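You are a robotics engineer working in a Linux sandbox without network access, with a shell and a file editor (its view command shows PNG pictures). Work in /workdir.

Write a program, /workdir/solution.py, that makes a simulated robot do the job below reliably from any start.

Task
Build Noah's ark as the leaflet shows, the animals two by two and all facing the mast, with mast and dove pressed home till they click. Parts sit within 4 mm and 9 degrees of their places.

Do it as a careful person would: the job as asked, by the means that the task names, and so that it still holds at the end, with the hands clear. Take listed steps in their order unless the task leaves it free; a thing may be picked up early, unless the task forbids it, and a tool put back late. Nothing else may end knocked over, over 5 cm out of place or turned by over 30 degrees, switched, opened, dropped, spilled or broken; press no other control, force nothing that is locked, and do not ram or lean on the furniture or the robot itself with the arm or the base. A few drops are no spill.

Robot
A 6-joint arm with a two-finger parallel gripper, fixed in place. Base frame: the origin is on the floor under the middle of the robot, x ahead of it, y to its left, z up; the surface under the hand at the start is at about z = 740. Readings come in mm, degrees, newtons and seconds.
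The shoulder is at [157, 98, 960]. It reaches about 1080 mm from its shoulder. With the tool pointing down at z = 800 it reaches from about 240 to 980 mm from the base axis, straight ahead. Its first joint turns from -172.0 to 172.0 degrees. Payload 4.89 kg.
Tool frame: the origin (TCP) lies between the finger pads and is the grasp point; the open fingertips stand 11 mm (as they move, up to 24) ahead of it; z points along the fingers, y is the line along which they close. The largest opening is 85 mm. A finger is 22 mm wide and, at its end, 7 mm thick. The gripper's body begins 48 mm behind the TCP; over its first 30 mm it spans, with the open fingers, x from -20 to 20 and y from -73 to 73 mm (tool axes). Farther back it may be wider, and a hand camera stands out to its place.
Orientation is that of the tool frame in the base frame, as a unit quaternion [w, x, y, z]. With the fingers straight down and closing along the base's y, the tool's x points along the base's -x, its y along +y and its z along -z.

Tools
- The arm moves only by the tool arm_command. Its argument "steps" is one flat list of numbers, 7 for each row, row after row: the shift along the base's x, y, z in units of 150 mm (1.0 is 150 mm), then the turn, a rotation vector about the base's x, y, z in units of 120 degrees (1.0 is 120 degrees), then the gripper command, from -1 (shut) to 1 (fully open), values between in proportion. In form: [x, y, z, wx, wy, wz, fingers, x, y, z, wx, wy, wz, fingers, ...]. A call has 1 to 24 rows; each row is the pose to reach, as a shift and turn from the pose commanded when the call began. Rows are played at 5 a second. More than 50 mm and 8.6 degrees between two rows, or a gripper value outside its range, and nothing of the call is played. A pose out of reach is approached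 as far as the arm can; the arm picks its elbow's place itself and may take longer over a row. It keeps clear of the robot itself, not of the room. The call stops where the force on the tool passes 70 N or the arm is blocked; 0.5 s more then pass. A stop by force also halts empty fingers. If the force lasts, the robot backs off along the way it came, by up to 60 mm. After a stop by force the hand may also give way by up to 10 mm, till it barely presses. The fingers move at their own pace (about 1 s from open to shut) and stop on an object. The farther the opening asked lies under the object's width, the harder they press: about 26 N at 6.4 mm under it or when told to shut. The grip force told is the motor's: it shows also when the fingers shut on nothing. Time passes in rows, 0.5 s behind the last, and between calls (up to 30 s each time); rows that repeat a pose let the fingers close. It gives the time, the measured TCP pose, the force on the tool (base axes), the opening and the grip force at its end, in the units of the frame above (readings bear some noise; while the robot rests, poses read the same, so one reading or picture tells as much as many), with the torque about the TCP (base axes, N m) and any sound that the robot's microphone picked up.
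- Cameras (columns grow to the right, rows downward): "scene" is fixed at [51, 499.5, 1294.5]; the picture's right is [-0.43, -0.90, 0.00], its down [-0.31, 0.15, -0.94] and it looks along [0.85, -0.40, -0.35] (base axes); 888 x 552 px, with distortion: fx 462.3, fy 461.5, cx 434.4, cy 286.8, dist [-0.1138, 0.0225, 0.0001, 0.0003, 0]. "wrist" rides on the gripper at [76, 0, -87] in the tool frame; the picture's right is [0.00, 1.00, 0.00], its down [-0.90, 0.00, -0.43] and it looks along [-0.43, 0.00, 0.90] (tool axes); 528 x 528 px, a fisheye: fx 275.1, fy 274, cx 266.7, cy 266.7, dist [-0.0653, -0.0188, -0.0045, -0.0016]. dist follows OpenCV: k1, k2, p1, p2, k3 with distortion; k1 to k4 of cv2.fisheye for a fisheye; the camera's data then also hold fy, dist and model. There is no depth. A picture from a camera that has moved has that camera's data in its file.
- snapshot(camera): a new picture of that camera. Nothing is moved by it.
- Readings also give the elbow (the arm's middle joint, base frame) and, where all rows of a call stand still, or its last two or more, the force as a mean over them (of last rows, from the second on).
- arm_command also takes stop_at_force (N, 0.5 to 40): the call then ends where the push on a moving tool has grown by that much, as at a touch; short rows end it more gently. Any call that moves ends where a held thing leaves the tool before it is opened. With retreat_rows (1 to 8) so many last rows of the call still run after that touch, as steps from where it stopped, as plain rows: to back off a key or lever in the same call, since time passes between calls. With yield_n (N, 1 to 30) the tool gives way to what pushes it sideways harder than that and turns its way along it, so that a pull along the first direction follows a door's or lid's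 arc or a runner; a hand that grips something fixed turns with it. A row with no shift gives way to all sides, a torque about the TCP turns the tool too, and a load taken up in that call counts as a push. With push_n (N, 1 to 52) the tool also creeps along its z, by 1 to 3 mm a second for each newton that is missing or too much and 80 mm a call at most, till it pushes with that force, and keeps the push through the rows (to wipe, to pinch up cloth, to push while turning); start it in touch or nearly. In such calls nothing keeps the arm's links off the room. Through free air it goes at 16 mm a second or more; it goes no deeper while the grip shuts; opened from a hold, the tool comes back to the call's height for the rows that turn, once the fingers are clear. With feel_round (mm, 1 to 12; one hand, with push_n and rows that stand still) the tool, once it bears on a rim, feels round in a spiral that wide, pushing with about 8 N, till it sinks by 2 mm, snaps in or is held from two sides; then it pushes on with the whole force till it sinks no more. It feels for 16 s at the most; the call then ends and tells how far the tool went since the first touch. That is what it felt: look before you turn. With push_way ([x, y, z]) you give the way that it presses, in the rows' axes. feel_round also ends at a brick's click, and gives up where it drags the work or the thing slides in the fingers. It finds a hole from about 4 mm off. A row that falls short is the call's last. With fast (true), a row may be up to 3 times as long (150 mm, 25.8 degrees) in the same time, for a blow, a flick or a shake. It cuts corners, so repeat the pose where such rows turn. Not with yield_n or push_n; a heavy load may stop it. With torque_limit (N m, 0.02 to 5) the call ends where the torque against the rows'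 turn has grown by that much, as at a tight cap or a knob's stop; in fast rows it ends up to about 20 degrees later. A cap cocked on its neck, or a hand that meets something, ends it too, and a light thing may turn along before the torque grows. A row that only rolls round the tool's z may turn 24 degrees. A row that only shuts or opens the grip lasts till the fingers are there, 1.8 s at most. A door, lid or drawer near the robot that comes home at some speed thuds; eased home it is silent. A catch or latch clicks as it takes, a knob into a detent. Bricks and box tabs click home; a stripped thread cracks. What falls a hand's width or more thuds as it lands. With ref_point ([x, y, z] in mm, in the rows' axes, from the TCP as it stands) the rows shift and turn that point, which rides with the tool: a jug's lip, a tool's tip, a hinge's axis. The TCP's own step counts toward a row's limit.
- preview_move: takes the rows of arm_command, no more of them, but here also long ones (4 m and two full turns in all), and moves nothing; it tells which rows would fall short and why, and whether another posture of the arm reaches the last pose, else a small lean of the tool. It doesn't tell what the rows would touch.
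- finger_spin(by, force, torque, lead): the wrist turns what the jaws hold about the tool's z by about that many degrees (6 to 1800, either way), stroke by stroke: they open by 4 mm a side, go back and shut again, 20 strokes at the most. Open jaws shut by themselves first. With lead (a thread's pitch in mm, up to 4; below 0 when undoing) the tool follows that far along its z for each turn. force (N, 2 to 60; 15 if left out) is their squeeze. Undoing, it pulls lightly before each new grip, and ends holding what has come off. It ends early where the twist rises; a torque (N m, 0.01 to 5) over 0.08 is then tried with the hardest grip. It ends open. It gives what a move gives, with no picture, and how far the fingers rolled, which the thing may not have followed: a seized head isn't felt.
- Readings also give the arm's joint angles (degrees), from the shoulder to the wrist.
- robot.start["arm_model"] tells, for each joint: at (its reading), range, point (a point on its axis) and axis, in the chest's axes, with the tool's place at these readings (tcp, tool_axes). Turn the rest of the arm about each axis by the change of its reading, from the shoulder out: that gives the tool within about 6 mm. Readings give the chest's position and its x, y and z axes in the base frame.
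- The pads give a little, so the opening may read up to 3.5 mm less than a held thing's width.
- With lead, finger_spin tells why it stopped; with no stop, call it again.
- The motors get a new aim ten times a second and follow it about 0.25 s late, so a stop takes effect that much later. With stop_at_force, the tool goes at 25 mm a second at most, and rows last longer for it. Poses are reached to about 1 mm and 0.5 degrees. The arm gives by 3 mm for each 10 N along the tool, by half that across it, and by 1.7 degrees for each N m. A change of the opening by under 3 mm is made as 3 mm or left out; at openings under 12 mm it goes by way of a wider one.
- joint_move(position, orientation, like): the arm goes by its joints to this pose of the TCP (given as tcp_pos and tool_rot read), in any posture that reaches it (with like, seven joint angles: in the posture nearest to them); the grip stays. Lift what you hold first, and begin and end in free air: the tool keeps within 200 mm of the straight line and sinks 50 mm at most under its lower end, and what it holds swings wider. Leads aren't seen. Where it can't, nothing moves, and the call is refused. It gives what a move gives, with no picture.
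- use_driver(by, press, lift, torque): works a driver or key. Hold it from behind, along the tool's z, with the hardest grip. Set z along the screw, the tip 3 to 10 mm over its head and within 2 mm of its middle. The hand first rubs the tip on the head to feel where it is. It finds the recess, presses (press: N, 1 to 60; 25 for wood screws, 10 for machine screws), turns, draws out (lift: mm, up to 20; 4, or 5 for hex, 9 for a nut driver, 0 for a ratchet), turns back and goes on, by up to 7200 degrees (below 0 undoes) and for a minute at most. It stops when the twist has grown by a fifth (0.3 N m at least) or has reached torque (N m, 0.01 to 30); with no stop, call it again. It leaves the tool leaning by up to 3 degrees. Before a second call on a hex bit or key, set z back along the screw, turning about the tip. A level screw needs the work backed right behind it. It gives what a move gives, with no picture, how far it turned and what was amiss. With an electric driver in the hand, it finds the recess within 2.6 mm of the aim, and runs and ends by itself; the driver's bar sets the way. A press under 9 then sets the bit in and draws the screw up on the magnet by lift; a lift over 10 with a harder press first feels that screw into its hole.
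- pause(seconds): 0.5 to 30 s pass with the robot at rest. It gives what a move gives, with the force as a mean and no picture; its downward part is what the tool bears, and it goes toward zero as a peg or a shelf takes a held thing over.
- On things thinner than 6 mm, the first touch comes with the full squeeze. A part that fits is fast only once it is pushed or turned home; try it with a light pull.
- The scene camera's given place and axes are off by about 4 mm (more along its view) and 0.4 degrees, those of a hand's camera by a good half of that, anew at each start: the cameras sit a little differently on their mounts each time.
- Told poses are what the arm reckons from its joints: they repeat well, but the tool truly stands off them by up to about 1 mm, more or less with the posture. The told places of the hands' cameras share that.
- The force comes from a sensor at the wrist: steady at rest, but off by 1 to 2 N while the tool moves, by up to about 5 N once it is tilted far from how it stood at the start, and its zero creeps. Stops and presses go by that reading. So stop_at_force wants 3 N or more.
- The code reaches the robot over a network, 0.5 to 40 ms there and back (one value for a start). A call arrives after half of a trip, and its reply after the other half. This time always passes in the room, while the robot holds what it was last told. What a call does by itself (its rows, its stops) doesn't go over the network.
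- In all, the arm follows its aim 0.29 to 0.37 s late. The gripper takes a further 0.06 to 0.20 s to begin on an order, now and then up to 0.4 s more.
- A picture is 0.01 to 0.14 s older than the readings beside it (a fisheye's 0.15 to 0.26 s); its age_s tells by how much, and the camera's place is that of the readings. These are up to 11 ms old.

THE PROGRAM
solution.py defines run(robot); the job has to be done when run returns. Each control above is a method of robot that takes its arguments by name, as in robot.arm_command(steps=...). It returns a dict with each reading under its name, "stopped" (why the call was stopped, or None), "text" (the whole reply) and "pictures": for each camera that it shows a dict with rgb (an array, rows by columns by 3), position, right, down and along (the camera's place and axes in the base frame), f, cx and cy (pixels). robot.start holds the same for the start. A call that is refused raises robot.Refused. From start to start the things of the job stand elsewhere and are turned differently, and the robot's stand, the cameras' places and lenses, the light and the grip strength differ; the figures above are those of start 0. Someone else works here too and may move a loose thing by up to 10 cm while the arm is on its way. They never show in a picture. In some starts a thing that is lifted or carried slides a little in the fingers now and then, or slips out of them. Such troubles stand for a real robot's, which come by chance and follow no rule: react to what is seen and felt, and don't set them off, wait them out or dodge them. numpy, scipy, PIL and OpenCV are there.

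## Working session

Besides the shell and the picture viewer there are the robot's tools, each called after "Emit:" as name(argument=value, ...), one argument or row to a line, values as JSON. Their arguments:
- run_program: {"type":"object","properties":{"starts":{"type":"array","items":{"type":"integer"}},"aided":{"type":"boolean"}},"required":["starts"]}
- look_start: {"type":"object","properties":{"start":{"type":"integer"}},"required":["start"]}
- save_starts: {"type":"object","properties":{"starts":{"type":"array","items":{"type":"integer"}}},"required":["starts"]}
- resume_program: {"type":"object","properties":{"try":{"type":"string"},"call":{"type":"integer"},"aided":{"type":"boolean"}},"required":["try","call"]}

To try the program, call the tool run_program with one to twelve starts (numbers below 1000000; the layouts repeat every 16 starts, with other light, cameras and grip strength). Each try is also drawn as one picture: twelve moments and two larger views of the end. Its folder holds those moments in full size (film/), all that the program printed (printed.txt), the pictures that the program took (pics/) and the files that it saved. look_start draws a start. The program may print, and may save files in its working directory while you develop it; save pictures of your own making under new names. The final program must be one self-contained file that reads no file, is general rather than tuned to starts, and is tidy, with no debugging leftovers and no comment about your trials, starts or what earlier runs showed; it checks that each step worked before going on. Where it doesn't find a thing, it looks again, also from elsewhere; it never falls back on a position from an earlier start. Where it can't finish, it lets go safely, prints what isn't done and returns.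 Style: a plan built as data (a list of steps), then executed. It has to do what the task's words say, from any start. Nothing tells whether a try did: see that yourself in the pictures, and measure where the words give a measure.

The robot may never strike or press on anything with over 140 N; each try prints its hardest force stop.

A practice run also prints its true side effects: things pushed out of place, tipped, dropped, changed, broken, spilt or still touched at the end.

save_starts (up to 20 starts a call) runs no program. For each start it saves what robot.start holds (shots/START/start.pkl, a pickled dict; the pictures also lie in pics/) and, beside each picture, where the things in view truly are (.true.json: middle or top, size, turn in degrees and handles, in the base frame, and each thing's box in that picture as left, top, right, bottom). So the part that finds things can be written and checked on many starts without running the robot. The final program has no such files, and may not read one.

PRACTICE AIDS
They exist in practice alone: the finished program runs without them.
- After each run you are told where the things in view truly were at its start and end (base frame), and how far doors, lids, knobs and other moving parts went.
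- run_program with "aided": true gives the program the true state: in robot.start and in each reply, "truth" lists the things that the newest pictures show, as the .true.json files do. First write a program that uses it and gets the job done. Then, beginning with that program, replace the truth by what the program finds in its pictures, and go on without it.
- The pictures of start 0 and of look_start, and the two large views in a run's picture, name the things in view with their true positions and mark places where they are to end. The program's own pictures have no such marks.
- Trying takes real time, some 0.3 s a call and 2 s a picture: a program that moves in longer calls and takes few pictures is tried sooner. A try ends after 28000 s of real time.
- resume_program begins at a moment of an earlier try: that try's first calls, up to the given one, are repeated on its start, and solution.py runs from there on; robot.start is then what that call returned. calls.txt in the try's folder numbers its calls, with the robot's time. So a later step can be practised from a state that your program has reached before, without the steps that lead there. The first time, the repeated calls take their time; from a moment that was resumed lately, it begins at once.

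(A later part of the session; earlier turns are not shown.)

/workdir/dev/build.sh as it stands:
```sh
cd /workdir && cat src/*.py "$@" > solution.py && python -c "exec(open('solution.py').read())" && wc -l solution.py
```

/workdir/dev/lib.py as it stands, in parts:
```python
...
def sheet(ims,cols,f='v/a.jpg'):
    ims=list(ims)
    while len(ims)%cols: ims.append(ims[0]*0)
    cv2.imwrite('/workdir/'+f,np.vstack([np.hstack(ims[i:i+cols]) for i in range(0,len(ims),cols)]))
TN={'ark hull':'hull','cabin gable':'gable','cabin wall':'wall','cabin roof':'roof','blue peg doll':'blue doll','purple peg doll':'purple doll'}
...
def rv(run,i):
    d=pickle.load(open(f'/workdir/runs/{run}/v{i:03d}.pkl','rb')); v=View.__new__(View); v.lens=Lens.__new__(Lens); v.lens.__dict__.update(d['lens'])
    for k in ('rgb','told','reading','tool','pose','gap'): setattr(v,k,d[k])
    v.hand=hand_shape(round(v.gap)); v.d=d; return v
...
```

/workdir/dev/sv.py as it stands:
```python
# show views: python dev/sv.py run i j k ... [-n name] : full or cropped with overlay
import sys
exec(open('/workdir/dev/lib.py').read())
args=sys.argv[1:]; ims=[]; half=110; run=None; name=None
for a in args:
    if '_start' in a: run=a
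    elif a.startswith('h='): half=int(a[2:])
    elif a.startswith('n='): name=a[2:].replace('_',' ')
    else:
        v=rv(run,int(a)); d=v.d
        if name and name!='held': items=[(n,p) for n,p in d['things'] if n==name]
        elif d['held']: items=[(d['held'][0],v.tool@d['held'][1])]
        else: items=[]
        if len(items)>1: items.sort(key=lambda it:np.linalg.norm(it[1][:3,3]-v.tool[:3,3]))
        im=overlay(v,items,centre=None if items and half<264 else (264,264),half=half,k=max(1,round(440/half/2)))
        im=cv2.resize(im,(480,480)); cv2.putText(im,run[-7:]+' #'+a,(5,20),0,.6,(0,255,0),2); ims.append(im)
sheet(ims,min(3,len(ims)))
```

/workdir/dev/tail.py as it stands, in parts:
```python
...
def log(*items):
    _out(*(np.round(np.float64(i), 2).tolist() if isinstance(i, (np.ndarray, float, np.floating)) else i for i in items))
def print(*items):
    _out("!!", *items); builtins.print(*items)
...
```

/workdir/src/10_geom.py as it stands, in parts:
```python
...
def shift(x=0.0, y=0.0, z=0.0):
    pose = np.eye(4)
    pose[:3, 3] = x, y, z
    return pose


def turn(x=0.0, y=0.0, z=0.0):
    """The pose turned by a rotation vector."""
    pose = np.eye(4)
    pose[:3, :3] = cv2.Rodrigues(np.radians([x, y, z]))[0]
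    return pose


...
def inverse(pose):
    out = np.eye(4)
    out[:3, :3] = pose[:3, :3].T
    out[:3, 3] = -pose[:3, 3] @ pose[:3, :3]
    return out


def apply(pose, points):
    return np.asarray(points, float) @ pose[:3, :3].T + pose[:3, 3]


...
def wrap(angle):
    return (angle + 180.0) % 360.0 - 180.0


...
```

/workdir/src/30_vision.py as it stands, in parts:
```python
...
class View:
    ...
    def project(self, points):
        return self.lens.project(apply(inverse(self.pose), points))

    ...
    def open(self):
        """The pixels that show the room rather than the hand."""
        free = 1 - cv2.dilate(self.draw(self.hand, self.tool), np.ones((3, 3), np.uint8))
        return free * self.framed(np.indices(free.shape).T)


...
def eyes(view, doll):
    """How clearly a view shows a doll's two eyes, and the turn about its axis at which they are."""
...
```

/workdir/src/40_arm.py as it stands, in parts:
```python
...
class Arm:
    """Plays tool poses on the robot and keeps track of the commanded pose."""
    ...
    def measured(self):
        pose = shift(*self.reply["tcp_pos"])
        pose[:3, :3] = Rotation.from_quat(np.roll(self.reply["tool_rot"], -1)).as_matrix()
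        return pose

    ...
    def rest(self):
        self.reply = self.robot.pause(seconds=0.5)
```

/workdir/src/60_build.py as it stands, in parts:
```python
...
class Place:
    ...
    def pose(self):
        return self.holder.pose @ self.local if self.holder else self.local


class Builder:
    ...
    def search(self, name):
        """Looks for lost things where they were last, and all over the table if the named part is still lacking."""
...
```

View /workdir/v/a.jpg

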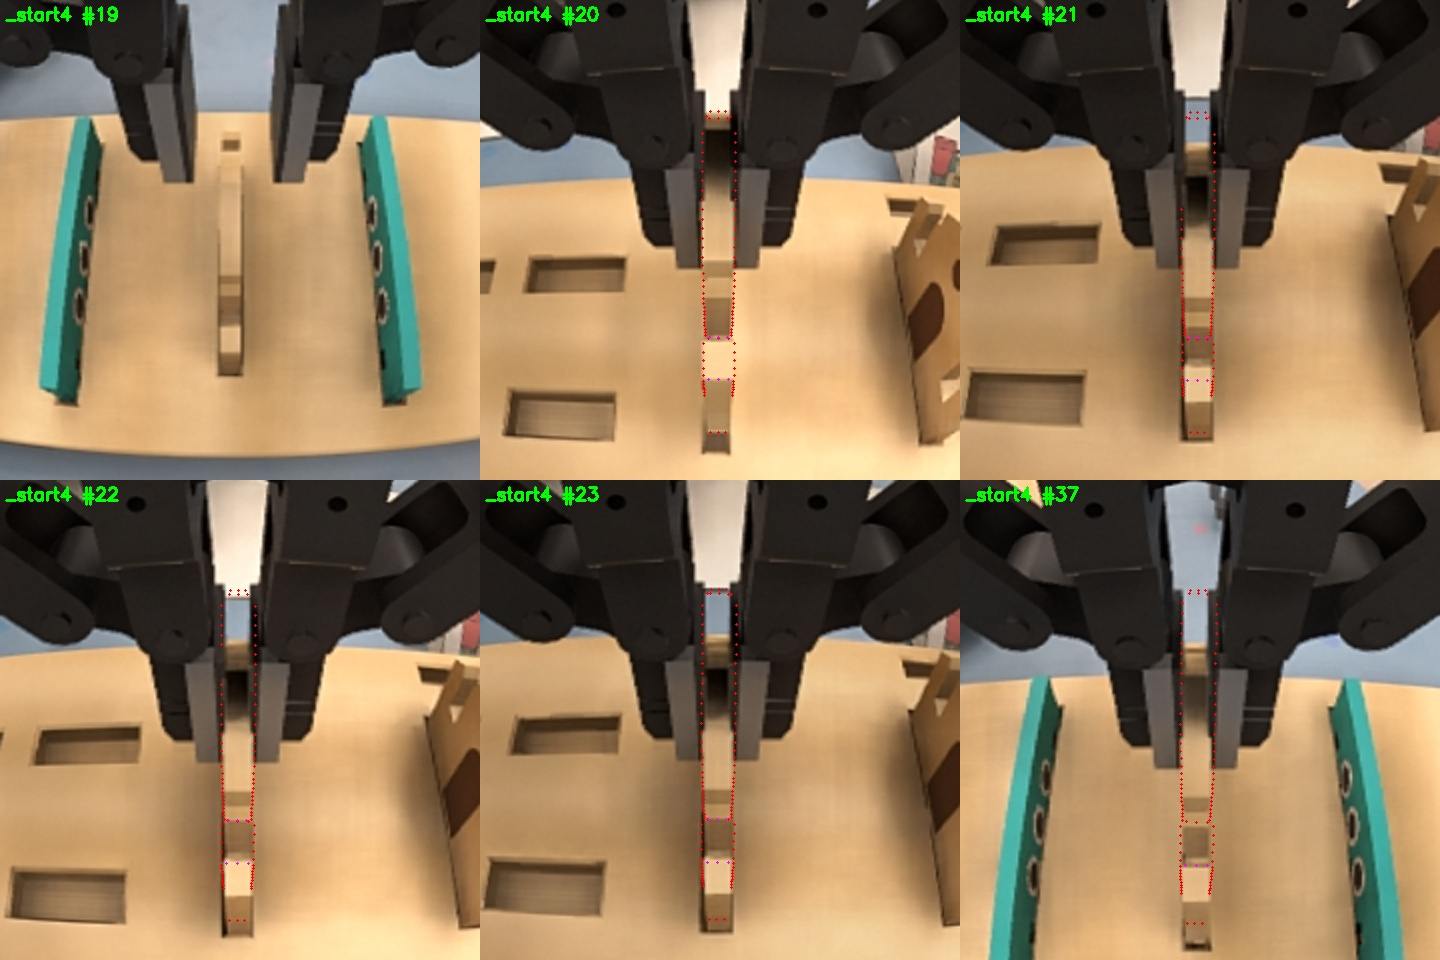

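```bash
cd /workdir && f() { echo "=== $1"; sed -n "$2" runs/009_start$1/log.txt | grep -vE "eased|pushed" | cut -c1-125; }; f 5 '42,64p;322,338p'; f 12 '244,266p'; f 4 '442,444p;449,451p'; f 15 '299,301p'; f 10 '235,239p'; f 6 '226,254p'; grep -h eyes runs/009_start7/log.txt runs/009_start13/log.txt
```

```text
=== 5
#19    refit gable [0.3, -0.08, -0.8] [-0.29, -0.07, -0.11] 0.92
   placed gable [0.08, 0.3, 2.01] 0.32
gable t 136.1 grasp [-0.0, 0.0, 60.44] 0.0 [726.95, 393.52, 776.06]
#20    refit rack [0.35, 0.42, -0.0] [0.0, 0.0, -0.07] 0.89
   refit gable [-0.06, 0.4, 0.0] [0.01, 0.01, -0.33] 0.82
   grip 5.9 [-0.14, 0.12, -0.07] [0.45, 0.04, -0.21]
#21    in hand [0.01, -0.03, 2.17] [0.1, -0.01, 0.08] 0.76
   refit hull [-0.0, -0.04, 0.0] [0.0, 0.0, -0.05] 0.95
   feel 0 0 True [-0.6, 0.4, -0.1] [-0.39, -0.2, 10.89]
   ease [1.2, 1.3, 2.1] [-1.01, 0.09, 3.69] [-0.05, -0.07, 0.03]
   ease [1.0, 1.2, 4.0] [-1.03, -0.13, 3.79] [-0.11, -0.22, 0.03]
#22    in hand [-0.05, -0.12, -0.79] [0.07, -0.03, 0.15] 0.86
#23    refit gable [-0.41, 0.14, 1.36] [-0.07, -1.12, 0.05] 0.92
   placed gable [-0.15, -0.41, 4.37] 1.12
!! gable: it does not sit right
gable t 169.8 grasp [-0.0, 0.0, 60.44] 0.0 [726.95, 393.51, 776.06]
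#92    refit dove [0.02, 0.15, 1.37] [0.17, -0.22, 0.14] 0.81
   placed dove [0.02, 0.15, 1.57] 0.31
rainbow t 799.9 grasp [-0.0, 0.0, 124.47] 0.0 [793.63, 413.78, 776.03]
#93    refit rack [0.52, 0.16, -0.0] [0.0, -0.0, 0.02] 0.99
   refit rainbow [0.73, -0.38, 0.01] [0.02, 0.02, -0.3] 0.9
   grip 7.9 [0.89, 0.69, 0.13] [-0.37, 0.4, -0.34]
#94    in hand [-0.01, -0.13, 0.5] [0.01, 0.14, 0.21] 0.9
   refit hull [0.2, -0.01, 0.0] [-0.0, 0.0, 0.04] 0.95
   feel 0 0 True [0.5, 0.4, 0.7] [-0.72, 0.43, 1.84]
   ease [0.9, 1.1, 3.0] [-0.49, 0.26, 1.64] [-0.01, 0.28, -0.15]
#95    refit rainbow [-0.09, 0.87, 2.41] [-0.41, -0.08, 0.8] 0.72
   placed rainbow [-0.09, 0.87, 4.06] 0.9
!! rainbow: it does not sit right
rainbow t 826.6 grasp [-0.0, 0.0, 124.47] 0.0 [793.74, 413.67, 776.03]
=== 12
   placed dove [-0.13, 0.28, 1.81] 0.21
rainbow t 753.0 grasp [-0.0, 0.0, 124.47] 0.0 [692.71, 401.07, 776.02]
#84    refit rack [2.07, 0.44, -0.0] [0.0, 0.0, -0.06] 0.99
   refit rainbow [3.95, -0.02, 0.04] [-0.02, 0.1, 0.11] 0.83
!! rainbow: it has been moved
rainbow t 758.5 grasp [-0.0, 0.0, 124.47] 0.0 [692.71, 401.07, 776.02]
#85    refit rack [-0.31, -0.2, -0.0] [0.0, -0.0, -0.03] 0.99
   refit rainbow [2.5, -0.05, 0.03] [-0.11, 0.06, -0.27] 0.82
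   grip 8.0 [0.66, -0.21, 0.56] [0.15, -0.69, -0.27]
#86    in hand [0.04, -0.26, -6.11] [-0.12, -0.12, -0.4] 0.92
   refit hull [0.44, -0.02, 0.0] [-0.0, 0.0, 0.01] 0.96
   feel 0 0 True [0.6, -0.6, 0.6] [0.65, -1.25, 5.37]
   ease [0.4, 0.4, 3.1] [0.48, -1.62, 5.17] [-0.31, 0.42, 0.35]
#87    in hand [0.02, 0.25, -5.6] [0.04, -0.05, 0.11] 0.84
#88    refit rainbow [-0.08, 0.04, -0.15] [0.35, -0.08, -0.02] 0.42
   placed rainbow [0.0, -0.0, 0.0] 0.0
LOST rainbow [693.01, 400.7, 838.01]
!! rainbow: it does not sit right
#89 #90 #91   stowed rainbow 0.0
#92 #93 #94 #95 #96 #97 #98 #99 #100 #101 #102   stowed rainbow 0.15
=== 4
   refit mast [0.1, 0.75, -5.53] [-0.17, 0.04, 0.0] 0.84
   placed mast [-0.22, -0.8, -5.39] 0.34
!! mast: it is out of place
   refit rainbow [1.68, 0.83, -5.95] [0.94, 0.02, 0.07] 0.87
   placed rainbow [1.15, 1.01, -3.8] 0.96
!! rainbow: it is out of place
=== 15
   refit mast [0.1, 0.25, -4.48] [0.14, 0.02, 0.0] 0.89
   placed mast [0.29, 0.18, -5.03] 0.16
!! mast: it is out of place
=== 10
ring t 614.5 grasp [-0.0, 0.0, 27.16] 0.0 [846.22, 120.97, 858.01]
#70 LOST ring [889.68, -194.61, 748.33]
!! ring: it has been moved
#71 #72 #73   found ring [820.96, -198.57, 759.79] 177.82 179.2 0.98
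!! ring: there is no way to grasp it
=== 6
#73    refit mast [0.24, -0.56, -0.23] [-0.2, 0.02, -0.0] 0.8
   placed mast [0.24, -0.56, -0.23] 0.2
ring t 646.8 grasp [-0.0, 0.0, 27.16] 0.0 [846.25, 333.96, 858.13]
#74    refit ring [0.08, 0.89, 0.04] [-0.0, -0.01, 0.0] 0.98
   grip 30.7 [0.78, 0.2, 0.56] [-0.05, 0.2, -0.21]
#75    in hand [0.01, -0.18, 0.7] [-0.03, 0.06, 0.01] 0.92
   refit hull [-0.02, -0.23, 0.0] [-0.0, -0.0, -0.06] 0.96
   heard pop
   feel 0 0 True [1.0, 0.0, 1.0] [0.74, -0.18, 1.02]
   heard snap
#76    refit ring [0.07, -0.21, 0.5] [0.09, -0.11, 0.0] 0.99
   placed ring [0.07, -0.21, 1.53] 0.14
dove t 672.9 grasp [-0.0, 0.0, 42.5] 0.0 [845.92, 333.69, 890.13]
#77    refit dove [0.26, -0.21, 0.02] [-0.01, 0.0, 0.34] 0.84
   grip 12.0 [0.67, 0.06, 0.46] [0.01, -0.16, -0.51]
#78    in hand [0.01, -0.26, 0.3] [-0.01, -0.16, -0.05] 0.78
   refit hull [-0.01, -0.22, 0.0] [-0.0, -0.0, 0.06] 0.98
   heard pop
   feel 0 0 True [0.5, 0.1, 1.5] [0.66, 0.14, 1.39]
   heard snap, snap
   press [1.8, 0.8, 6.4] [0.21, -0.0, -2.81] [0.21, -0.65, -0.29] 3
   heard pop
#79    refit dove [-0.44, 0.12, 1.11] [0.06, -0.44, -0.46] 0.79
   placed dove [-0.44, 0.12, 1.11] 0.64
rainbow t 708.5 grasp [-0.0, 0.0, 124.47] 0.0 [756.26, 508.33, 775.98]
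   eyes 0 0.02 117.56
   eyes 120 0.01 327.56
   eyes -120 0.26 432.56
   eyes 0 0.02 185.02
   eyes 120 0.0 -174.98
   eyes -120 0.02 68.02
   eyes -60 0.0 101.02
   eyes 60 0.02 -132.98
   eyes 150 0.01 -81.98
   eyes -150 0.02 68.02
   eyes 0 0.03 159.51
   eyes 120 0.03 321.51
   eyes -120 0.03 375.51
   eyes -60 0.0 513.51
   eyes 60 0.02 279.51
   eyes 150 0.0 159.51
   eyes -150 0.06 480.51
   eyes 0 0.24 188.47
```

```bash
cd /workdir && timeout 100 python dev/sv.py 009_start12 h=150 n=rainbow 84 85 n=held 86 87 n=rainbow 88 009_start5 95
```

```text
(no output)
```

View /workdir/v/a.jpg

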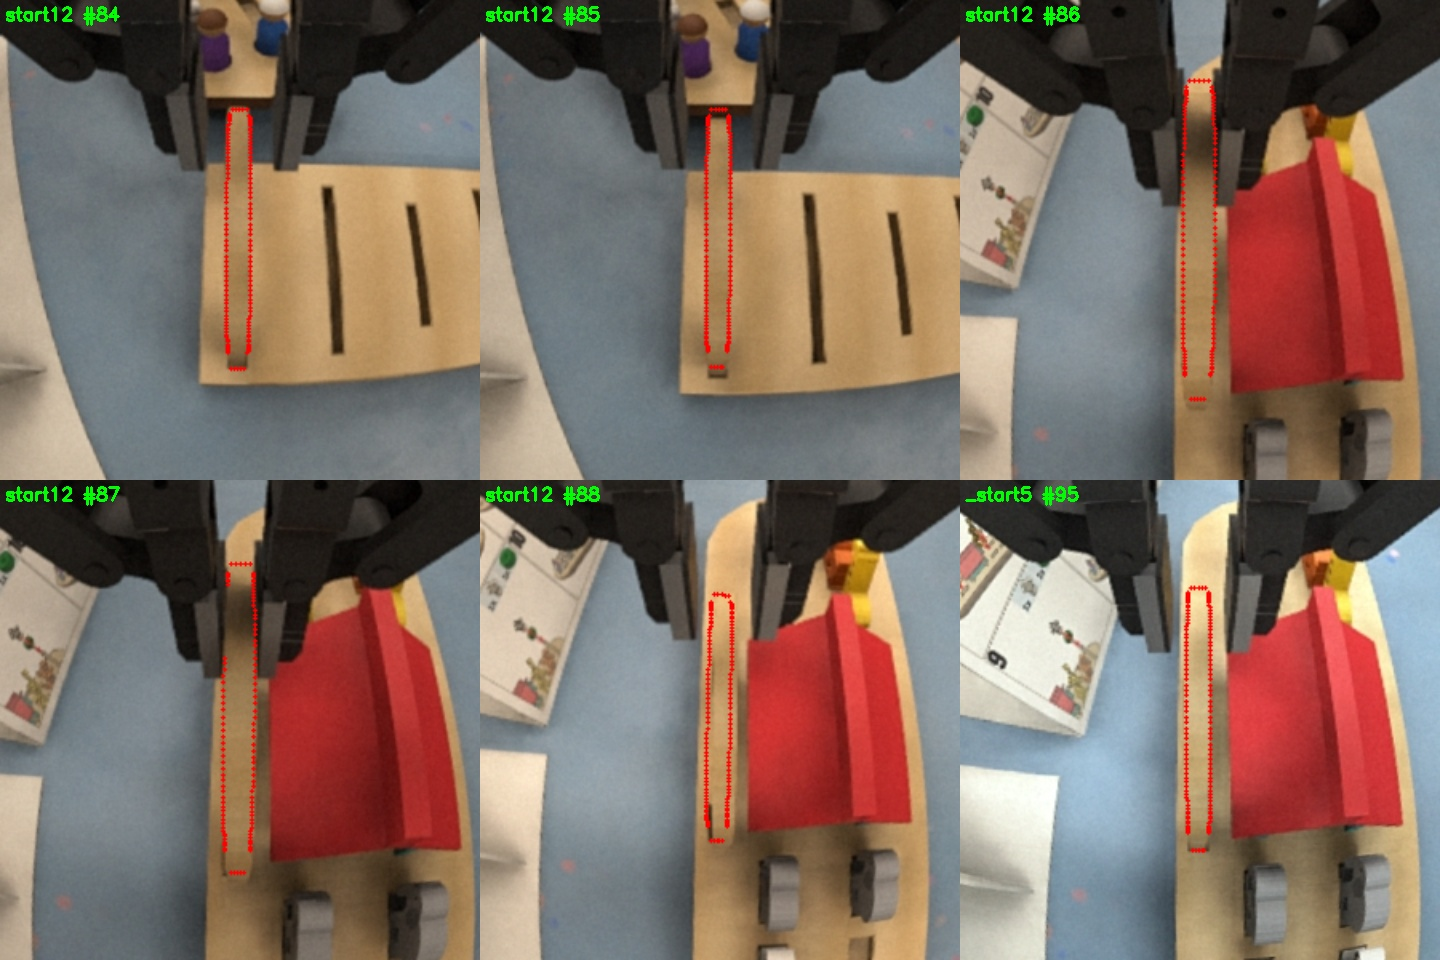

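```bash
cd /workdir && grep -nE "snap|pop" runs/009_start6/calls.txt | head; sed -n '352,400p' runs/009_start6/calls.txt | cut -c1-110; cat dev/x1.py | head -40; grep -E "placed (mast|ring|dove)" runs/009_start6/log.txt
```

```text
3:3 4.4 s snapshot
6:6 8.9 s snapshot
9:9 13.4 s snapshot
12:12 22.1 s snapshot
15:15 27.2 s snapshot
18:18 30.5 s snapshot
21:21 36.2 s snapshot
24:24 41.7 s snapshot
27:27 46.8 s snapshot
30:30 55.2 s snapshot
352 620.5 s arm_command
353 622.0 s arm_command
354 623.5 s arm_command
355 627.4 s arm_command
356 628.4 s pause
357 628.4 s snapshot
358 629.7 s arm_command
359 631.7 s arm_command
360 634.4 s arm_command
361 635.3 s arm_command
362 636.1 s arm_command
363 637.0 s arm_command
364 639.7 s arm_command
365 640.6 s arm_command
366 641.5 s arm_command
367 642.4 s arm_command
368 643.9 s arm_command
369 645.8 s arm_command
370 646.8 s pause
371 646.8 s snapshot
372 647.9 s arm_command
373 651.5 s arm_command
374 652.5 s pause
375 652.6 s snapshot
376 655.4 s arm_command
377 656.7 s arm_command
378 658.1 s arm_command
379 662.6 s arm_command
380 663.6 s pause
381 663.6 s snapshot
382 664.9 s arm_command
383 668.9 s arm_command
384 670.6 s arm_command
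385 671.9 s arm_command
386 672.9 s pause
387 672.9 s snapshot
388 674.3 s arm_command
389 679.8 s arm_command
390 680.7 s arm_command
391 681.7 s pause
392 681.7 s snapshot
393 684.5 s arm_command
394 685.8 s arm_command
395 687.3 s arm_command
396 692.8 s arm_command
397 694.1 s arm_command
398 695.1 s pause
399 695.1 s snapshot
400 696.4 s arm_command


def run(robot):
    a=Arm(robot); a.opening=0; P0=a.measured; cmd=np.zeros(3)
    def go(*pts,**kw):
        nonlocal cmd
        rows=[]; last=cmd
        for p in pts:
            p=np.array(p,float); n=int(np.linalg.norm(p-last)/4)+1
            rows+=[last+(p-last)*(i+1)/n for i in range(n)]; last=p
        a.reply=robot.arm_command(steps=[float(v) for r in rows for v in [*(r-cmd)/150,0,0,0,-1]],**kw)
        m=a.measured[:3,3]-P0[:3,3]; cmd=m if a.reply['stopped'] or 'push_n' in kw else last
        return m
    log('yaw',yaw_of(P0),a.reply.keys())
    for ax in (0,1):
        out=[]
        for v in (.3,.6,.9,1.2,1.5,1.2,.9,.6,.3,0,-.3,-.6,-1.5,0):
            p=np.zeros(3); p[ax]=v; out.append((v,round(go(p)[ax],2)))
        log('axis',ax,np.array(out).T)
    for z in (-5,-10,-15,-20,-15,-10,-15,-20):
        m=go((0,0,z)); a.rest(); log('z',z,m,a.measured[:3,3]-P0[:3,3],turn_between(P0,a.measured))
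    for x,y in [(0,y) for y in np.arange(-2.4,2.5,.4)]:
        go((x,y,-16)); m=go((x,y,-42),stop_at_force=4); log('scan',x,y,m,a.force)
        go((cmd[0],cmd[1],-16))
    for kw in (dict(push_n=12),dict(push_n=12,yield_n=2),dict(push_n=10,feel_round=3)):
      for x,y in ((0,1.5),(0,-2.2),(2,-.5)):
        go((x,y,-16)); m=go((x,y,-42),stop_at_force=4); t=a.reply['t']
        try: m2=go(*[cmd]*8,**kw)
        except robot.Refused as e: log(e); m2=0
        log(kw,x,y,m,m2,a.force,a.reply['t']-t,turn_between(P0,a.measured),a.reply['stopped'])
        if 'feel_round' in kw: print(a.reply['text'].split('chest axes')[1][70:],list(a.reply)[12:])
        go((cmd[0],cmd[1],-16))
   placed mast [0.24, -0.56, -0.23] 0.2
   placed ring [0.07, -0.21, 1.53] 0.14
   placed dove [-0.44, 0.12, 1.11] 0.64
   placed mast [0.09, 0.08, -2.24] 0.12
   placed ring [0.29, -0.08, 0.51] 0.7
   placed dove [0.02, 0.15, 0.08] 0.13
```

```bash
cd /workdir && cat > dev/x2.py <<'EOF'


def run(robot):
    a=Arm(robot); P0=a.measured; cmd=np.zeros(3); g=[-1]
    def go(tag,*pts,**kw):
        nonlocal cmd
        rows=[]; last=cmd
        for p in pts:
            p=np.array(p,float); n=int(np.linalg.norm(p-last)/4)+1
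            rows+=[last+(p-last)*(i+1)/n for i in range(n)]; last=p
        a.reply=robot.arm_command(steps=[float(v) for r in rows for v in [*(r-cmd)/150,0,0,0,g[0]]],**kw)
        m=a.measured[:3,3]-P0[:3,3]; cmd=m if a.reply['stopped'] or 'push_n' in kw else last
        h=a.reply.get('heard'); a.rest()
        print(tag,np.round(m,1).tolist(),np.round(a.force,1).tolist(),np.round(a.reply['ft_torque'][:2],2).tolist(),h or '',a.reply.get('heard') or '')
    g[0]=-.5; go('open',cmd); g[0]=-1; go('shut',cmd)
    for ax in (0,1):
        for v in (.8,1.6,0,-.8,-1.6,0):
            p=np.zeros(3); p[ax]=v; go('',p)
    for ax in (0,1):
      for v in (2.0,-2.0):
        p=np.zeros(3); p[ax]=v; go('',p); g[0]=-.5; go('open',cmd); go('',(0,0,0)); g[0]=-1; go('shut',cmd)
    for z in (1,2,3,4,5,6,7,8,9,5,3,1,0,-2,-4,-6):
        go('z',(0,0,z))
EOF
sh dev/build.sh dev/x2.py
```

```text
1687 solution.py
```

Emit:
resume_program(
  try="009_start6",
  call=367,
)

```text
start 6: the program ran to its end; ended at 735 s after 92 calls; force stops 0; side effects: ark mast is still touched; picture: runs/010_start6/film.png
truly, at the start (base frame, mm): ark hull middle [714.0, 467.0, 763.0], turned -45.0 degrees; cabin gable middle [338.0, 627.0, 782.0], turned -46.0 degrees; cabin wall middle [377.0, 665.0, 764.0], turned -46.0 degrees; cabin gable middle [417.0, 703.0, 782.0], turned -46.0 degrees; cabin wall middle [457.0, 741.0, 764.0], turned -46.0 degrees; cabin roof middle [1051.0, 141.0, 766.0], turned 156.0 degrees; wooden sheep middle [690.0, 659.0, 760.0], turned 76.0 degrees; wooden giraffe middle [499.0, 490.0, 782.0], turned 155.0 degrees; wooden lion middle [689.0, 202.0, 764.0], turned -39.0 degrees; wooden elephant middle [593.0, 333.0, 764.0], turned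 -49.0 degrees; wooden lion middle [613.0, 388.0, 764.0], turned 79.0 degrees; wooden elephant middle [933.0, 277.0, 764.0], turned -95.0 degrees; wooden sheep middle [651.0, 294.0, 760.0], turned 25.0 degrees; wooden giraffe middle [718.0, 254.0, 782.0], turned 173.0 degrees; blue peg doll middle [770.0, 132.0, 767.0], turned -54.0 degrees; purple peg doll middle [890.0, 208.0, 767.0], turned 130.0 degrees
truly, at the end (base frame, mm): ark hull middle [713.0, 466.0, 763.0], turned -45.0 degrees; cabin gable middle [739.0, 440.0, 813.0], turned 45.0 degrees; cabin wall middle [731.0, 484.0, 805.0], turned -45.0 degrees; cabin gable middle [688.0, 491.0, 813.0], turned 45.0 degrees; cabin wall middle [696.0, 447.0, 805.0], turned -45.0 degrees; cabin roof middle [1083.0, 56.0, 761.0], turned 111.0 degrees; wooden sheep middle [595.0, 546.0, 796.0], turned -45.0 degrees; wooden giraffe middle [796.0, 421.0, 818.0], turned -45.0 degrees; wooden lion middle [794.0, 347.0, 800.0], turned -45.0 degrees; wooden elephant middle [632.0, 508.0, 800.0], turned -45.0 degrees; wooden lion middle [832.0, 385.0, 800.0], turned -45.0 degrees; wooden elephant middle [671.0, 547.0, 800.0], turned -45.0 degrees; wooden sheep middle [634.0, 584.0, 796.0], turned -45.0 degrees; wooden giraffe middle [758.0, 383.0, 818.0], turned -45.0 degrees; blue peg doll middle [566.0, 583.0, 803.0], turned -39.0 degrees; purple peg doll middle [596.0, 613.0, 803.0], turned -46.0 degrees
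open [-0.1, 0.0, 0.2] [0.7, 0.0, 0.8] [0.02, 0.12]  
shut [-0.1, 0.0, 0.2] [0.7, 0.0, 0.4] [0.01, 0.1]  
 [0.3, -0.3, 0.2] [0.3, 1.3, 5.5] [0.0, 0.1]  pop
 [1.1, -0.6, 0.0] [-1.2, 0.5, 6.0] [-0.1, 0.16]  
 [0.3, -0.8, 0.2] [1.8, 1.0, 5.5] [-0.07, 0.05]  
 [0.0, -0.8, 0.2] [1.8, 1.2, 5.5] [-0.03, -0.04]  
 [-0.6, -1.2, 0.2] [2.7, 1.4, 5.4] [-0.01, -0.02]  
 [-0.2, -1.1, 0.2] [0.8, 0.5, 5.8] [-0.05, 0.13]  
 [-0.3, -0.7, 0.2] [1.1, -0.9, 5.8] [-0.13, 0.12]  
 [-0.1, -0.3, 0.0] [1.2, -1.3, 5.8] [-0.23, 0.11]  
 [0.0, -0.5, 0.0] [0.6, -0.1, 6.0] [-0.08, 0.17]  
 [0.1, -0.8, 0.0] [-0.1, 1.6, 5.9] [0.02, 0.18]  
 [-0.3, -1.2, 0.1] [1.3, 2.6, 5.8] [0.05, 0.13]  
 [-0.2, -1.0, 0.1] [0.9, 1.0, 6.3] [0.02, 0.12]  
 [1.1, -0.6, 0.1] [-3.5, 0.9, 7.3] [-0.05, 0.31] snap 
open [1.0, -0.6, 0.2] [1.0, 0.1, 0.4] [0.03, 0.19]  
 [0.4, -0.8, 0.0] [2.0, 0.8, 5.1] [-0.08, 0.19]  
shut [0.1, -1.2, 0.0] [2.9, 0.8, 5.6] [0.01, 0.19]  
 [-0.6, -1.5, 0.1] [4.6, 0.1, 5.2] [-0.02, 0.11]  
open [-0.7, -1.6, 0.1] [0.8, 0.4, 0.5] [-0.04, 0.15] pop snap
 [0.1, -0.8, 0.0] [-0.6, -1.4, 5.2] [0.03, 0.03]  
shut [0.2, -0.9, 0.0] [-0.9, -0.9, 5.8] [-0.01, 0.14]  
 [0.1, -0.6, 0.0] [0.8, -3.6, 5.7] [-0.07, 0.05]  
open [0.0, -0.7, 0.1] [0.8, 0.1, 0.8] [-0.03, 0.16] pop 
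 [0.4, -0.7, 0.0] [0.7, 0.0, 5.5] [0.02, 0.1]  
shut [0.0, -1.0, 0.0] [0.0, -0.2, 5.9] [-0.05, 0.27]  
 [-0.2, -1.8, 0.0] [0.5, 3.0, 5.6] [0.15, 0.2]  
open [-0.2, -1.9, 0.1] [1.1, 0.4, 0.5] [-0.05, 0.18]  
 [-0.4, -0.9, 0.1] [0.9, 0.3, 5.4] [-0.03, 0.2]  
shut [-0.3, -0.7, 0.2] [0.6, 0.3, 5.8] [0.03, 0.14] snap 
z [-0.3, -0.7, 0.2] [0.7, 0.1, 4.0] [-0.02, 0.14]  
z [-0.3, -0.7, 0.2] [0.8, 0.1, 2.7] [0.05, 0.14]  
z [-0.3, -0.7, 0.2] [0.8, 0.1, 0.3] [-0.01, 0.07]  
z [-0.2, -0.7, 0.2] [0.6, 0.0, -2.5] [0.04, 0.08]  
z [-0.2, -0.7, 0.2] [0.6, 0.2, -5.5] [0.02, 0.1]  
z [0.1, -0.3, 1.1] [0.4, 0.7, -6.2] [0.02, 0.13]  
z [-0.6, -0.7, 1.9] [0.9, 0.4, -6.2] [-0.1, 0.04]  
z [-0.4, -0.2, 2.5] [0.4, 0.7, -6.4] [-0.05, 0.04]  
z [-0.5, -0.2, 3.5] [0.0, 0.8, -6.8] [-0.04, 0.12]  
z [-0.2, -0.9, -0.1] [0.3, 0.3, -5.0] [0.08, 0.05]  
z [-0.2, -0.8, -0.1] [0.2, -0.1, -0.3] [0.05, 0.07]  
z [-0.2, -0.8, -0.1] [-0.2, -0.2, 3.8] [0.07, 0.18]  
z [-0.2, -0.7, -0.1] [-0.6, -0.4, 5.5] [0.1, 0.17]  
z [-0.1, -0.7, -0.1] [-1.3, -0.5, 8.9] [0.08, 0.25]  
z [-0.1, -0.7, -0.1] [-2.0, -0.7, 12.6] [0.04, 0.22]  
z [0.0, -0.7, -0.1] [-2.8, -0.9, 16.1] [-0.09, 0.33]
```

```bash
cd /workdir && python - <<'EOF'
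s=open('dev/x2.py').read()
s=s[:s.index("    g[0]=-.5; go('open',cmd); g[0]=-1")]
s=s.replace("        print(tag","        for x in (h,a.reply.get('heard')): net[0]+=str(x).count('snap')-str(x).count('pop')\n        print(net,tag").replace("g=[-1]","g=[-1]; net=[1]").replace("np.round(a.reply['ft_torque'][:2],2).tolist(),","")
s+='''    g[0]=-.5; go('open',cmd); go('up',(0,0,10)); g[0]=-1; go('shut',cmd)
    pulls=0
    for x,y in ((1,0),(2,0),(3,0),(0,0),(-1,0),(-2,0),(-3,0),(0,0),(0,1),(0,2),(0,3),(0,0),(0,-1),(0,-2),(0,-3),(0,0)):
        go('',(x,y,10))
        if abs(x+y)==3: g[0]=-.5; go('open',cmd); g[0]=-1; go('shut',cmd)
        if net[0]==0 and pulls<2:
            pulls+=1
            for z in (11.5,13,15,17,10): go('pull',(x,y,z))
'''
open('dev/x2.py','w').write(s)
EOF
sh dev/build.sh dev/x2.py
```

```text
1687 solution.py
```

Emit:
resume_program(
  try="009_start6",
  call=367,
)

```text
start 6: the program ran to its end; ended at 718 s after 74 calls; force stops 0; side effects: ark mast is still touched; picture: runs/011_start6/film.png
truly, at the start (base frame, mm): ark hull middle [714.0, 467.0, 763.0], turned -45.0 degrees; cabin gable middle [338.0, 627.0, 782.0], turned -46.0 degrees; cabin wall middle [377.0, 665.0, 764.0], turned -46.0 degrees; cabin gable middle [417.0, 703.0, 782.0], turned -46.0 degrees; cabin wall middle [457.0, 741.0, 764.0], turned -46.0 degrees; cabin roof middle [1051.0, 141.0, 766.0], turned 156.0 degrees; wooden sheep middle [690.0, 659.0, 760.0], turned 76.0 degrees; wooden giraffe middle [499.0, 490.0, 782.0], turned 155.0 degrees; wooden lion middle [689.0, 202.0, 764.0], turned -39.0 degrees; wooden elephant middle [593.0, 333.0, 764.0], turned -49.0 degrees; wooden lion middle [613.0, 388.0, 764.0], turned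 79.0 degrees; wooden elephant middle [933.0, 277.0, 764.0], turned -95.0 degrees; wooden sheep middle [651.0, 294.0, 760.0], turned 25.0 degrees; wooden giraffe middle [718.0, 254.0, 782.0], turned 173.0 degrees; blue peg doll middle [770.0, 132.0, 767.0], turned -54.0 degrees; purple peg doll middle [890.0, 208.0, 767.0], turned 130.0 degrees
truly, at the end (base frame, mm): ark hull middle [714.0, 465.0, 763.0], turned -45.0 degrees; cabin gable middle [739.0, 439.0, 813.0], turned 45.0 degrees; cabin wall middle [732.0, 483.0, 805.0], turned -45.0 degrees; cabin gable middle [689.0, 490.0, 813.0], turned 45.0 degrees; cabin wall middle [696.0, 446.0, 805.0], turned -45.0 degrees; cabin roof middle [1083.0, 56.0, 761.0], turned 111.0 degrees; wooden sheep middle [596.0, 545.0, 796.0], turned -45.0 degrees; wooden giraffe middle [797.0, 419.0, 818.0], turned -45.0 degrees; wooden lion middle [794.0, 345.0, 800.0], turned -45.0 degrees; wooden elephant middle [633.0, 508.0, 800.0], turned -45.0 degrees; wooden lion middle [832.0, 384.0, 800.0], turned -45.0 degrees; wooden elephant middle [672.0, 546.0, 800.0], turned -45.0 degrees; wooden sheep middle [635.0, 583.0, 796.0], turned -46.0 degrees; wooden giraffe middle [758.0, 382.0, 818.0], turned -45.0 degrees; blue peg doll middle [567.0, 582.0, 803.0], turned -39.0 degrees; purple peg doll middle [597.0, 612.0, 803.0], turned -46.0 degrees
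[1] open [-0.1, 0.0, 0.2] [0.4, 0.1, 0.9]  
[1] up [0.0, -1.0, 7.2] [0.5, 0.2, 0.1]  
[0] shut [-0.1, -1.0, 7.1] [0.6, 0.3, 0.3] pop 
[0]  [0.7, -0.7, 7.1] [0.3, 0.2, 0.4]  
[1] pull [0.5, -0.7, 7.1] [-0.5, 0.2, -3.6] snap 
[1] pull [0.9, -0.5, 7.9] [-0.2, 0.9, -6.1]  
[1] pull [0.8, 0.0, 9.8] [-0.6, 1.3, -6.7]  
[1] pull [1.3, -0.9, 11.4] [-0.5, 1.3, -6.9]  
[1] pull [1.4, -1.2, 7.1] [2.8, -0.7, -0.8]  
[1]  [1.4, -1.3, 7.1] [1.1, -0.6, 0.0]  
[1]  [2.0, -1.2, 7.2] [-1.5, -0.7, 0.2]  
[1] open [2.2, -1.0, 7.2] [0.6, -0.1, 0.0]  
[1] shut [2.1, -1.1, 7.3] [0.2, -0.5, 0.1]  
[0]  [0.7, -0.6, 7.5] [3.0, -0.2, 0.4] pop 
[0] pull [-0.2, -0.8, 8.8] [0.9, 0.2, 0.1]  
[0] pull [-0.2, -1.0, 10.2] [0.8, 0.1, -0.1]  
[0] pull [-0.2, -0.8, 12.1] [0.9, -0.1, 0.0]  
[0] pull [-0.1, -1.0, 14.2] [0.8, 0.4, -0.1]  
[0] pull [0.1, -0.9, 8.4] [0.7, 0.1, 3.5]  
[0]  [-0.5, -0.7, 8.7] [2.7, -0.4, 3.3]  
[0]  [-1.8, -1.0, 8.5] [3.7, 0.9, 3.6]  
[0]  [-2.5, -0.1, 8.3] [3.9, 0.7, 3.5]  
[0] open [-2.7, -0.1, 8.3] [1.0, -0.1, 0.6]  
[0] shut [-2.6, -0.1, 8.4] [1.0, -0.0, 0.7]  
[0]  [-0.7, -0.6, 8.3] [0.2, 0.4, 2.8]  
[0]  [-0.5, 0.0, 8.4] [0.3, -0.6, 3.1]  
[0]  [-0.5, 0.3, 8.4] [0.0, -2.1, 3.0]  
[0]  [-0.3, 1.0, 8.3] [0.6, -2.3, 3.0]  
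[0] open [0.2, 2.0, 6.9] [0.7, -0.0, 0.1]  
[0] shut [-0.3, 1.7, 6.8] [-0.4, -1.4, 0.2]  
[0]  [-0.4, 0.1, 7.0] [0.2, 1.7, 0.4]  
[0]  [-0.5, -1.4, 6.8] [0.3, 1.8, 0.3]  
[0]  [-0.5, -2.6, 7.0] [1.0, 2.2, 0.4]  
[0]  [-0.1, -3.1, 7.0] [0.9, 2.4, 0.3]  
[0] open [0.4, -3.9, 6.9] [0.9, 0.0, 0.0]  
[0] shut [0.6, -3.8, 7.0] [1.6, 0.5, 0.2]  
[0]  [-0.6, -1.1, 7.3] [1.7, -1.0, 0.5]
```

```bash
cd /workdir && grep -B1 eyes runs/009_start13/log.txt | grep -oE "^#[0-9]+" | tr '\n' ' '; grep -B1 eyes runs/009_start7/log.txt | grep -oE "^#[0-9]+" | tr '\n' ' '; cat > dev/t15.py <<'EOF'
exec(open('/workdir/dev/lib.py').read())
import re,os
rows=[]
for run in sorted(glob.glob('/workdir/runs/009*')):
    L=open(run+'/log.txt').read().split('\n'); r=os.path.basename(run)
    for a,b in zip(L,L[1:]):
        if 'eyes' in b:
            i=int(re.findall(r'#(\d+)',a)[-1]); name=re.search(r'refit (\w+ doll)',a).group(1); v=rv(r,i)
            p=[p for n,p in rv(r,i+1).d['things'] if n==name][0]
            tr=[t for t in v.d['truth'] or [] if TN.get(t['name'])==name]
            if tr: rows.append((r,i,name,v,shift(*p[:3,3])@turn(z=tr[0]['yaw'])))
pickle.dump([(r,i,n,p) for r,i,n,v,p in rows],open('dev/dolls.pkl','wb'))
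ims=[]
for r,i,n,v,p in rows:
    e=apply(inverse(p),v.pose[:3,3]); az=np.degrees(np.arctan2(e[1],e[0]))
    if abs(az)<62:
        c,y=eyes(v,p); cc=v.project(apply(p,(0,0,44))).astype(int)
        im=cv2.resize(v.rgb[cc[1]-22:cc[1]+22,cc[0]-22:cc[0]+22,::-1][::-1,::-1],(200,200),interpolation=cv2.INTER_CUBIC)
        cv2.putText(im,f"{r[9:]}#{i} az{az:.0f} {c:.2f} {wrap(y):.0f}",(2,12),0,.42,(0,255,0),1); ims.append(im)
sheet(ims[:28],7)
EOF
timeout 200 python dev/t15.py
```

```text
#57 #58 #59 #60 #61 #62 #63 #67 #57 #58 #59 #63 #64 #65 #66 #67 #68 #69 
```

View /workdir/v/a.jpg

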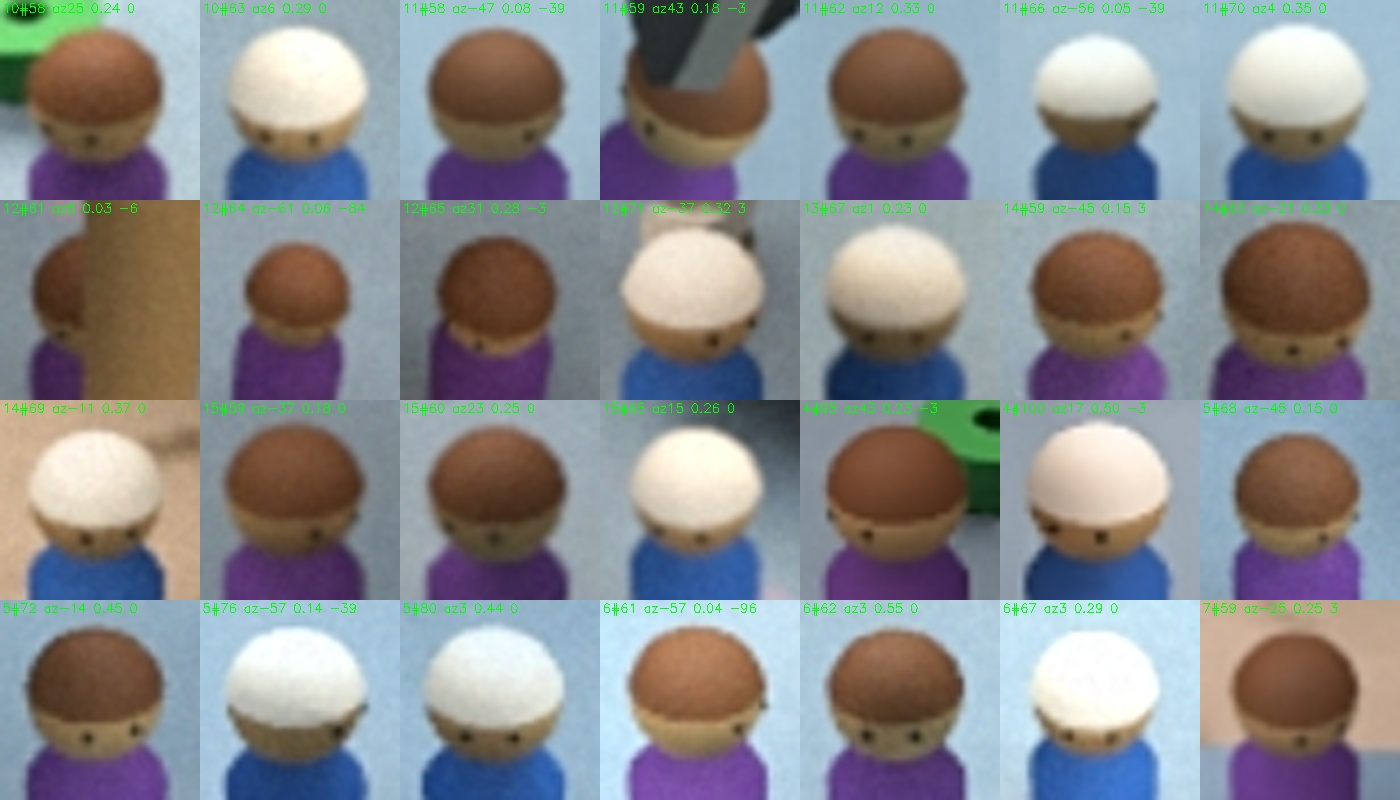

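```bash
cd /workdir && cat > dev/t16.py <<'EOF'
exec(open('/workdir/dev/lib.py').read())
for r,ids,p in (('009_start7',range(63,70),shift(885,-161,740)@turn(z=28)),('009_start13',range(57,64),shift(914,103,740))):
    for i in ids:
        v=rv(r,i); e=apply(inverse(p),v.pose[:3,3])-(0,0,44); print(r,i,round(np.degrees(np.arctan2(e[1],e[0]))),round(np.degrees(np.arctan2(e[2],np.hypot(*e[:2])))),round(np.linalg.norm(e)),end=' | ')
    print()
EOF
timeout 100 python dev/t16.py; cat runs/009*/log.txt | grep "in hand" | sed 's/.*in hand//' | awk -F'[][, ]+' '{ if ($2^2>.25 || $6^2>1 || $8<0.7) print }' | head -20; echo; grep -h -A1 "refit rack" runs/009*/log.txt | grep -B1 "refit rainbow" | grep -v '^--' | sed 's/.*refit//' | awk -F'[][, ]+' '{printf "%s %s %s; ", $2,$3,$4}'; echo; grep -h -A6 "^rainbow t" runs/009*/log.txt | grep feel | sed 's/.*\] \[/[/' | tr '\n' ' '; echo; grep -h -A6 "^gable t" runs/009*/log.txt | grep feel | sed 's/.*, //' | tr '\n' ' '
```

```text
009_start7 63 141 31 200 | 009_start7 64 -99 36 176 | 009_start7 65 73 48 191 | 009_start7 66 80 42 190 | 009_start7 67 -159 36 175 | 009_start7 68 -76 41 156 | 009_start7 69 48 65 158 | 
009_start13 57 -174 36 176 | 009_start13 58 -66 52 208 | 009_start13 59 66 36 176 | 009_start13 60 126 36 175 | 009_start13 61 -102 44 184 | 009_start13 62 -82 64 160 | 009_start13 63 93 66 157 | 
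 [-0.0, 0.03, 0.58] [0.03, -0.13, 0.04] 0.61
 [-1.86, 0.19, -2.32] [-0.06, 2.92, -0.03] 0.81
 [-3.82, -0.16, -2.56] [-0.15, -3.57, 0.18] 0.8
 [-0.66, 0.03, -1.93] [0.02, 1.64, 0.17] 0.87
 [-0.03, -0.16, 0.03] [0.01, -0.03, 0.06] 0.68
 [-0.02, -0.16, -0.2] [-0.04, -0.03, 0.04] 0.69
 [-0.01, 0.04, -0.17] [-0.05, 0.02, -0.12] 0.69

rack -1.07 -0.7; rainbow -0.43 -0.01; rack 1.85 -0.97; rainbow 0.48 -0.22; rack 2.07 0.44; rainbow 3.95 -0.02; rack -0.31 -0.2; rainbow 2.5 -0.05; rack 0.17 -0.2; rainbow -1.09 -0.12; rack -0.57 -0.26; rainbow -0.72 0.21; rack 0.57 -0.18; rainbow -0.76 0.38; rack -0.54 -0.25; rainbow -0.0 0.19; rack 0.52 0.16; rainbow 0.73 -0.38; rack 0.28 -1.42; rainbow -1.28 0.06; rack -0.45 -0.75; rainbow -0.46 0.13; rack -1.65 -1.42; rainbow 0.31 -0.21; rack -0.31 0.27; rainbow 0.07 -0.05; 
[-0.47, -0.34, 9.78] [0.93, 0.12, 0.19] [0.65, -1.25, 5.37] [0.66, 0.26, 0.84] [0.39, 0.27, 0.4] [-0.7, -0.14, -4.09] [0.09, 0.26, 0.42] [0.02, 0.49, 1.45] [-0.72, 0.43, 1.84] [-0.42, 0.43, 10.43] [-0.15, 1.3, 1.8] [-0.08, -0.09, -2.33] [0.01, 0.35, 1.32] [1.13, 0.07, 0.7] 
6.14] 8.52] 2.71] 0.53] 2.02] 10.27] -1.26] 6.31] 10.23] 8.29] 8.02] -0.23] 9.18] 14.31] 6.25] 2.83] 10.89] 4.35] 4.13] 6.13] -0.38] 1.24] 0.99] -0.72] 1.7] 7.5] 
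```

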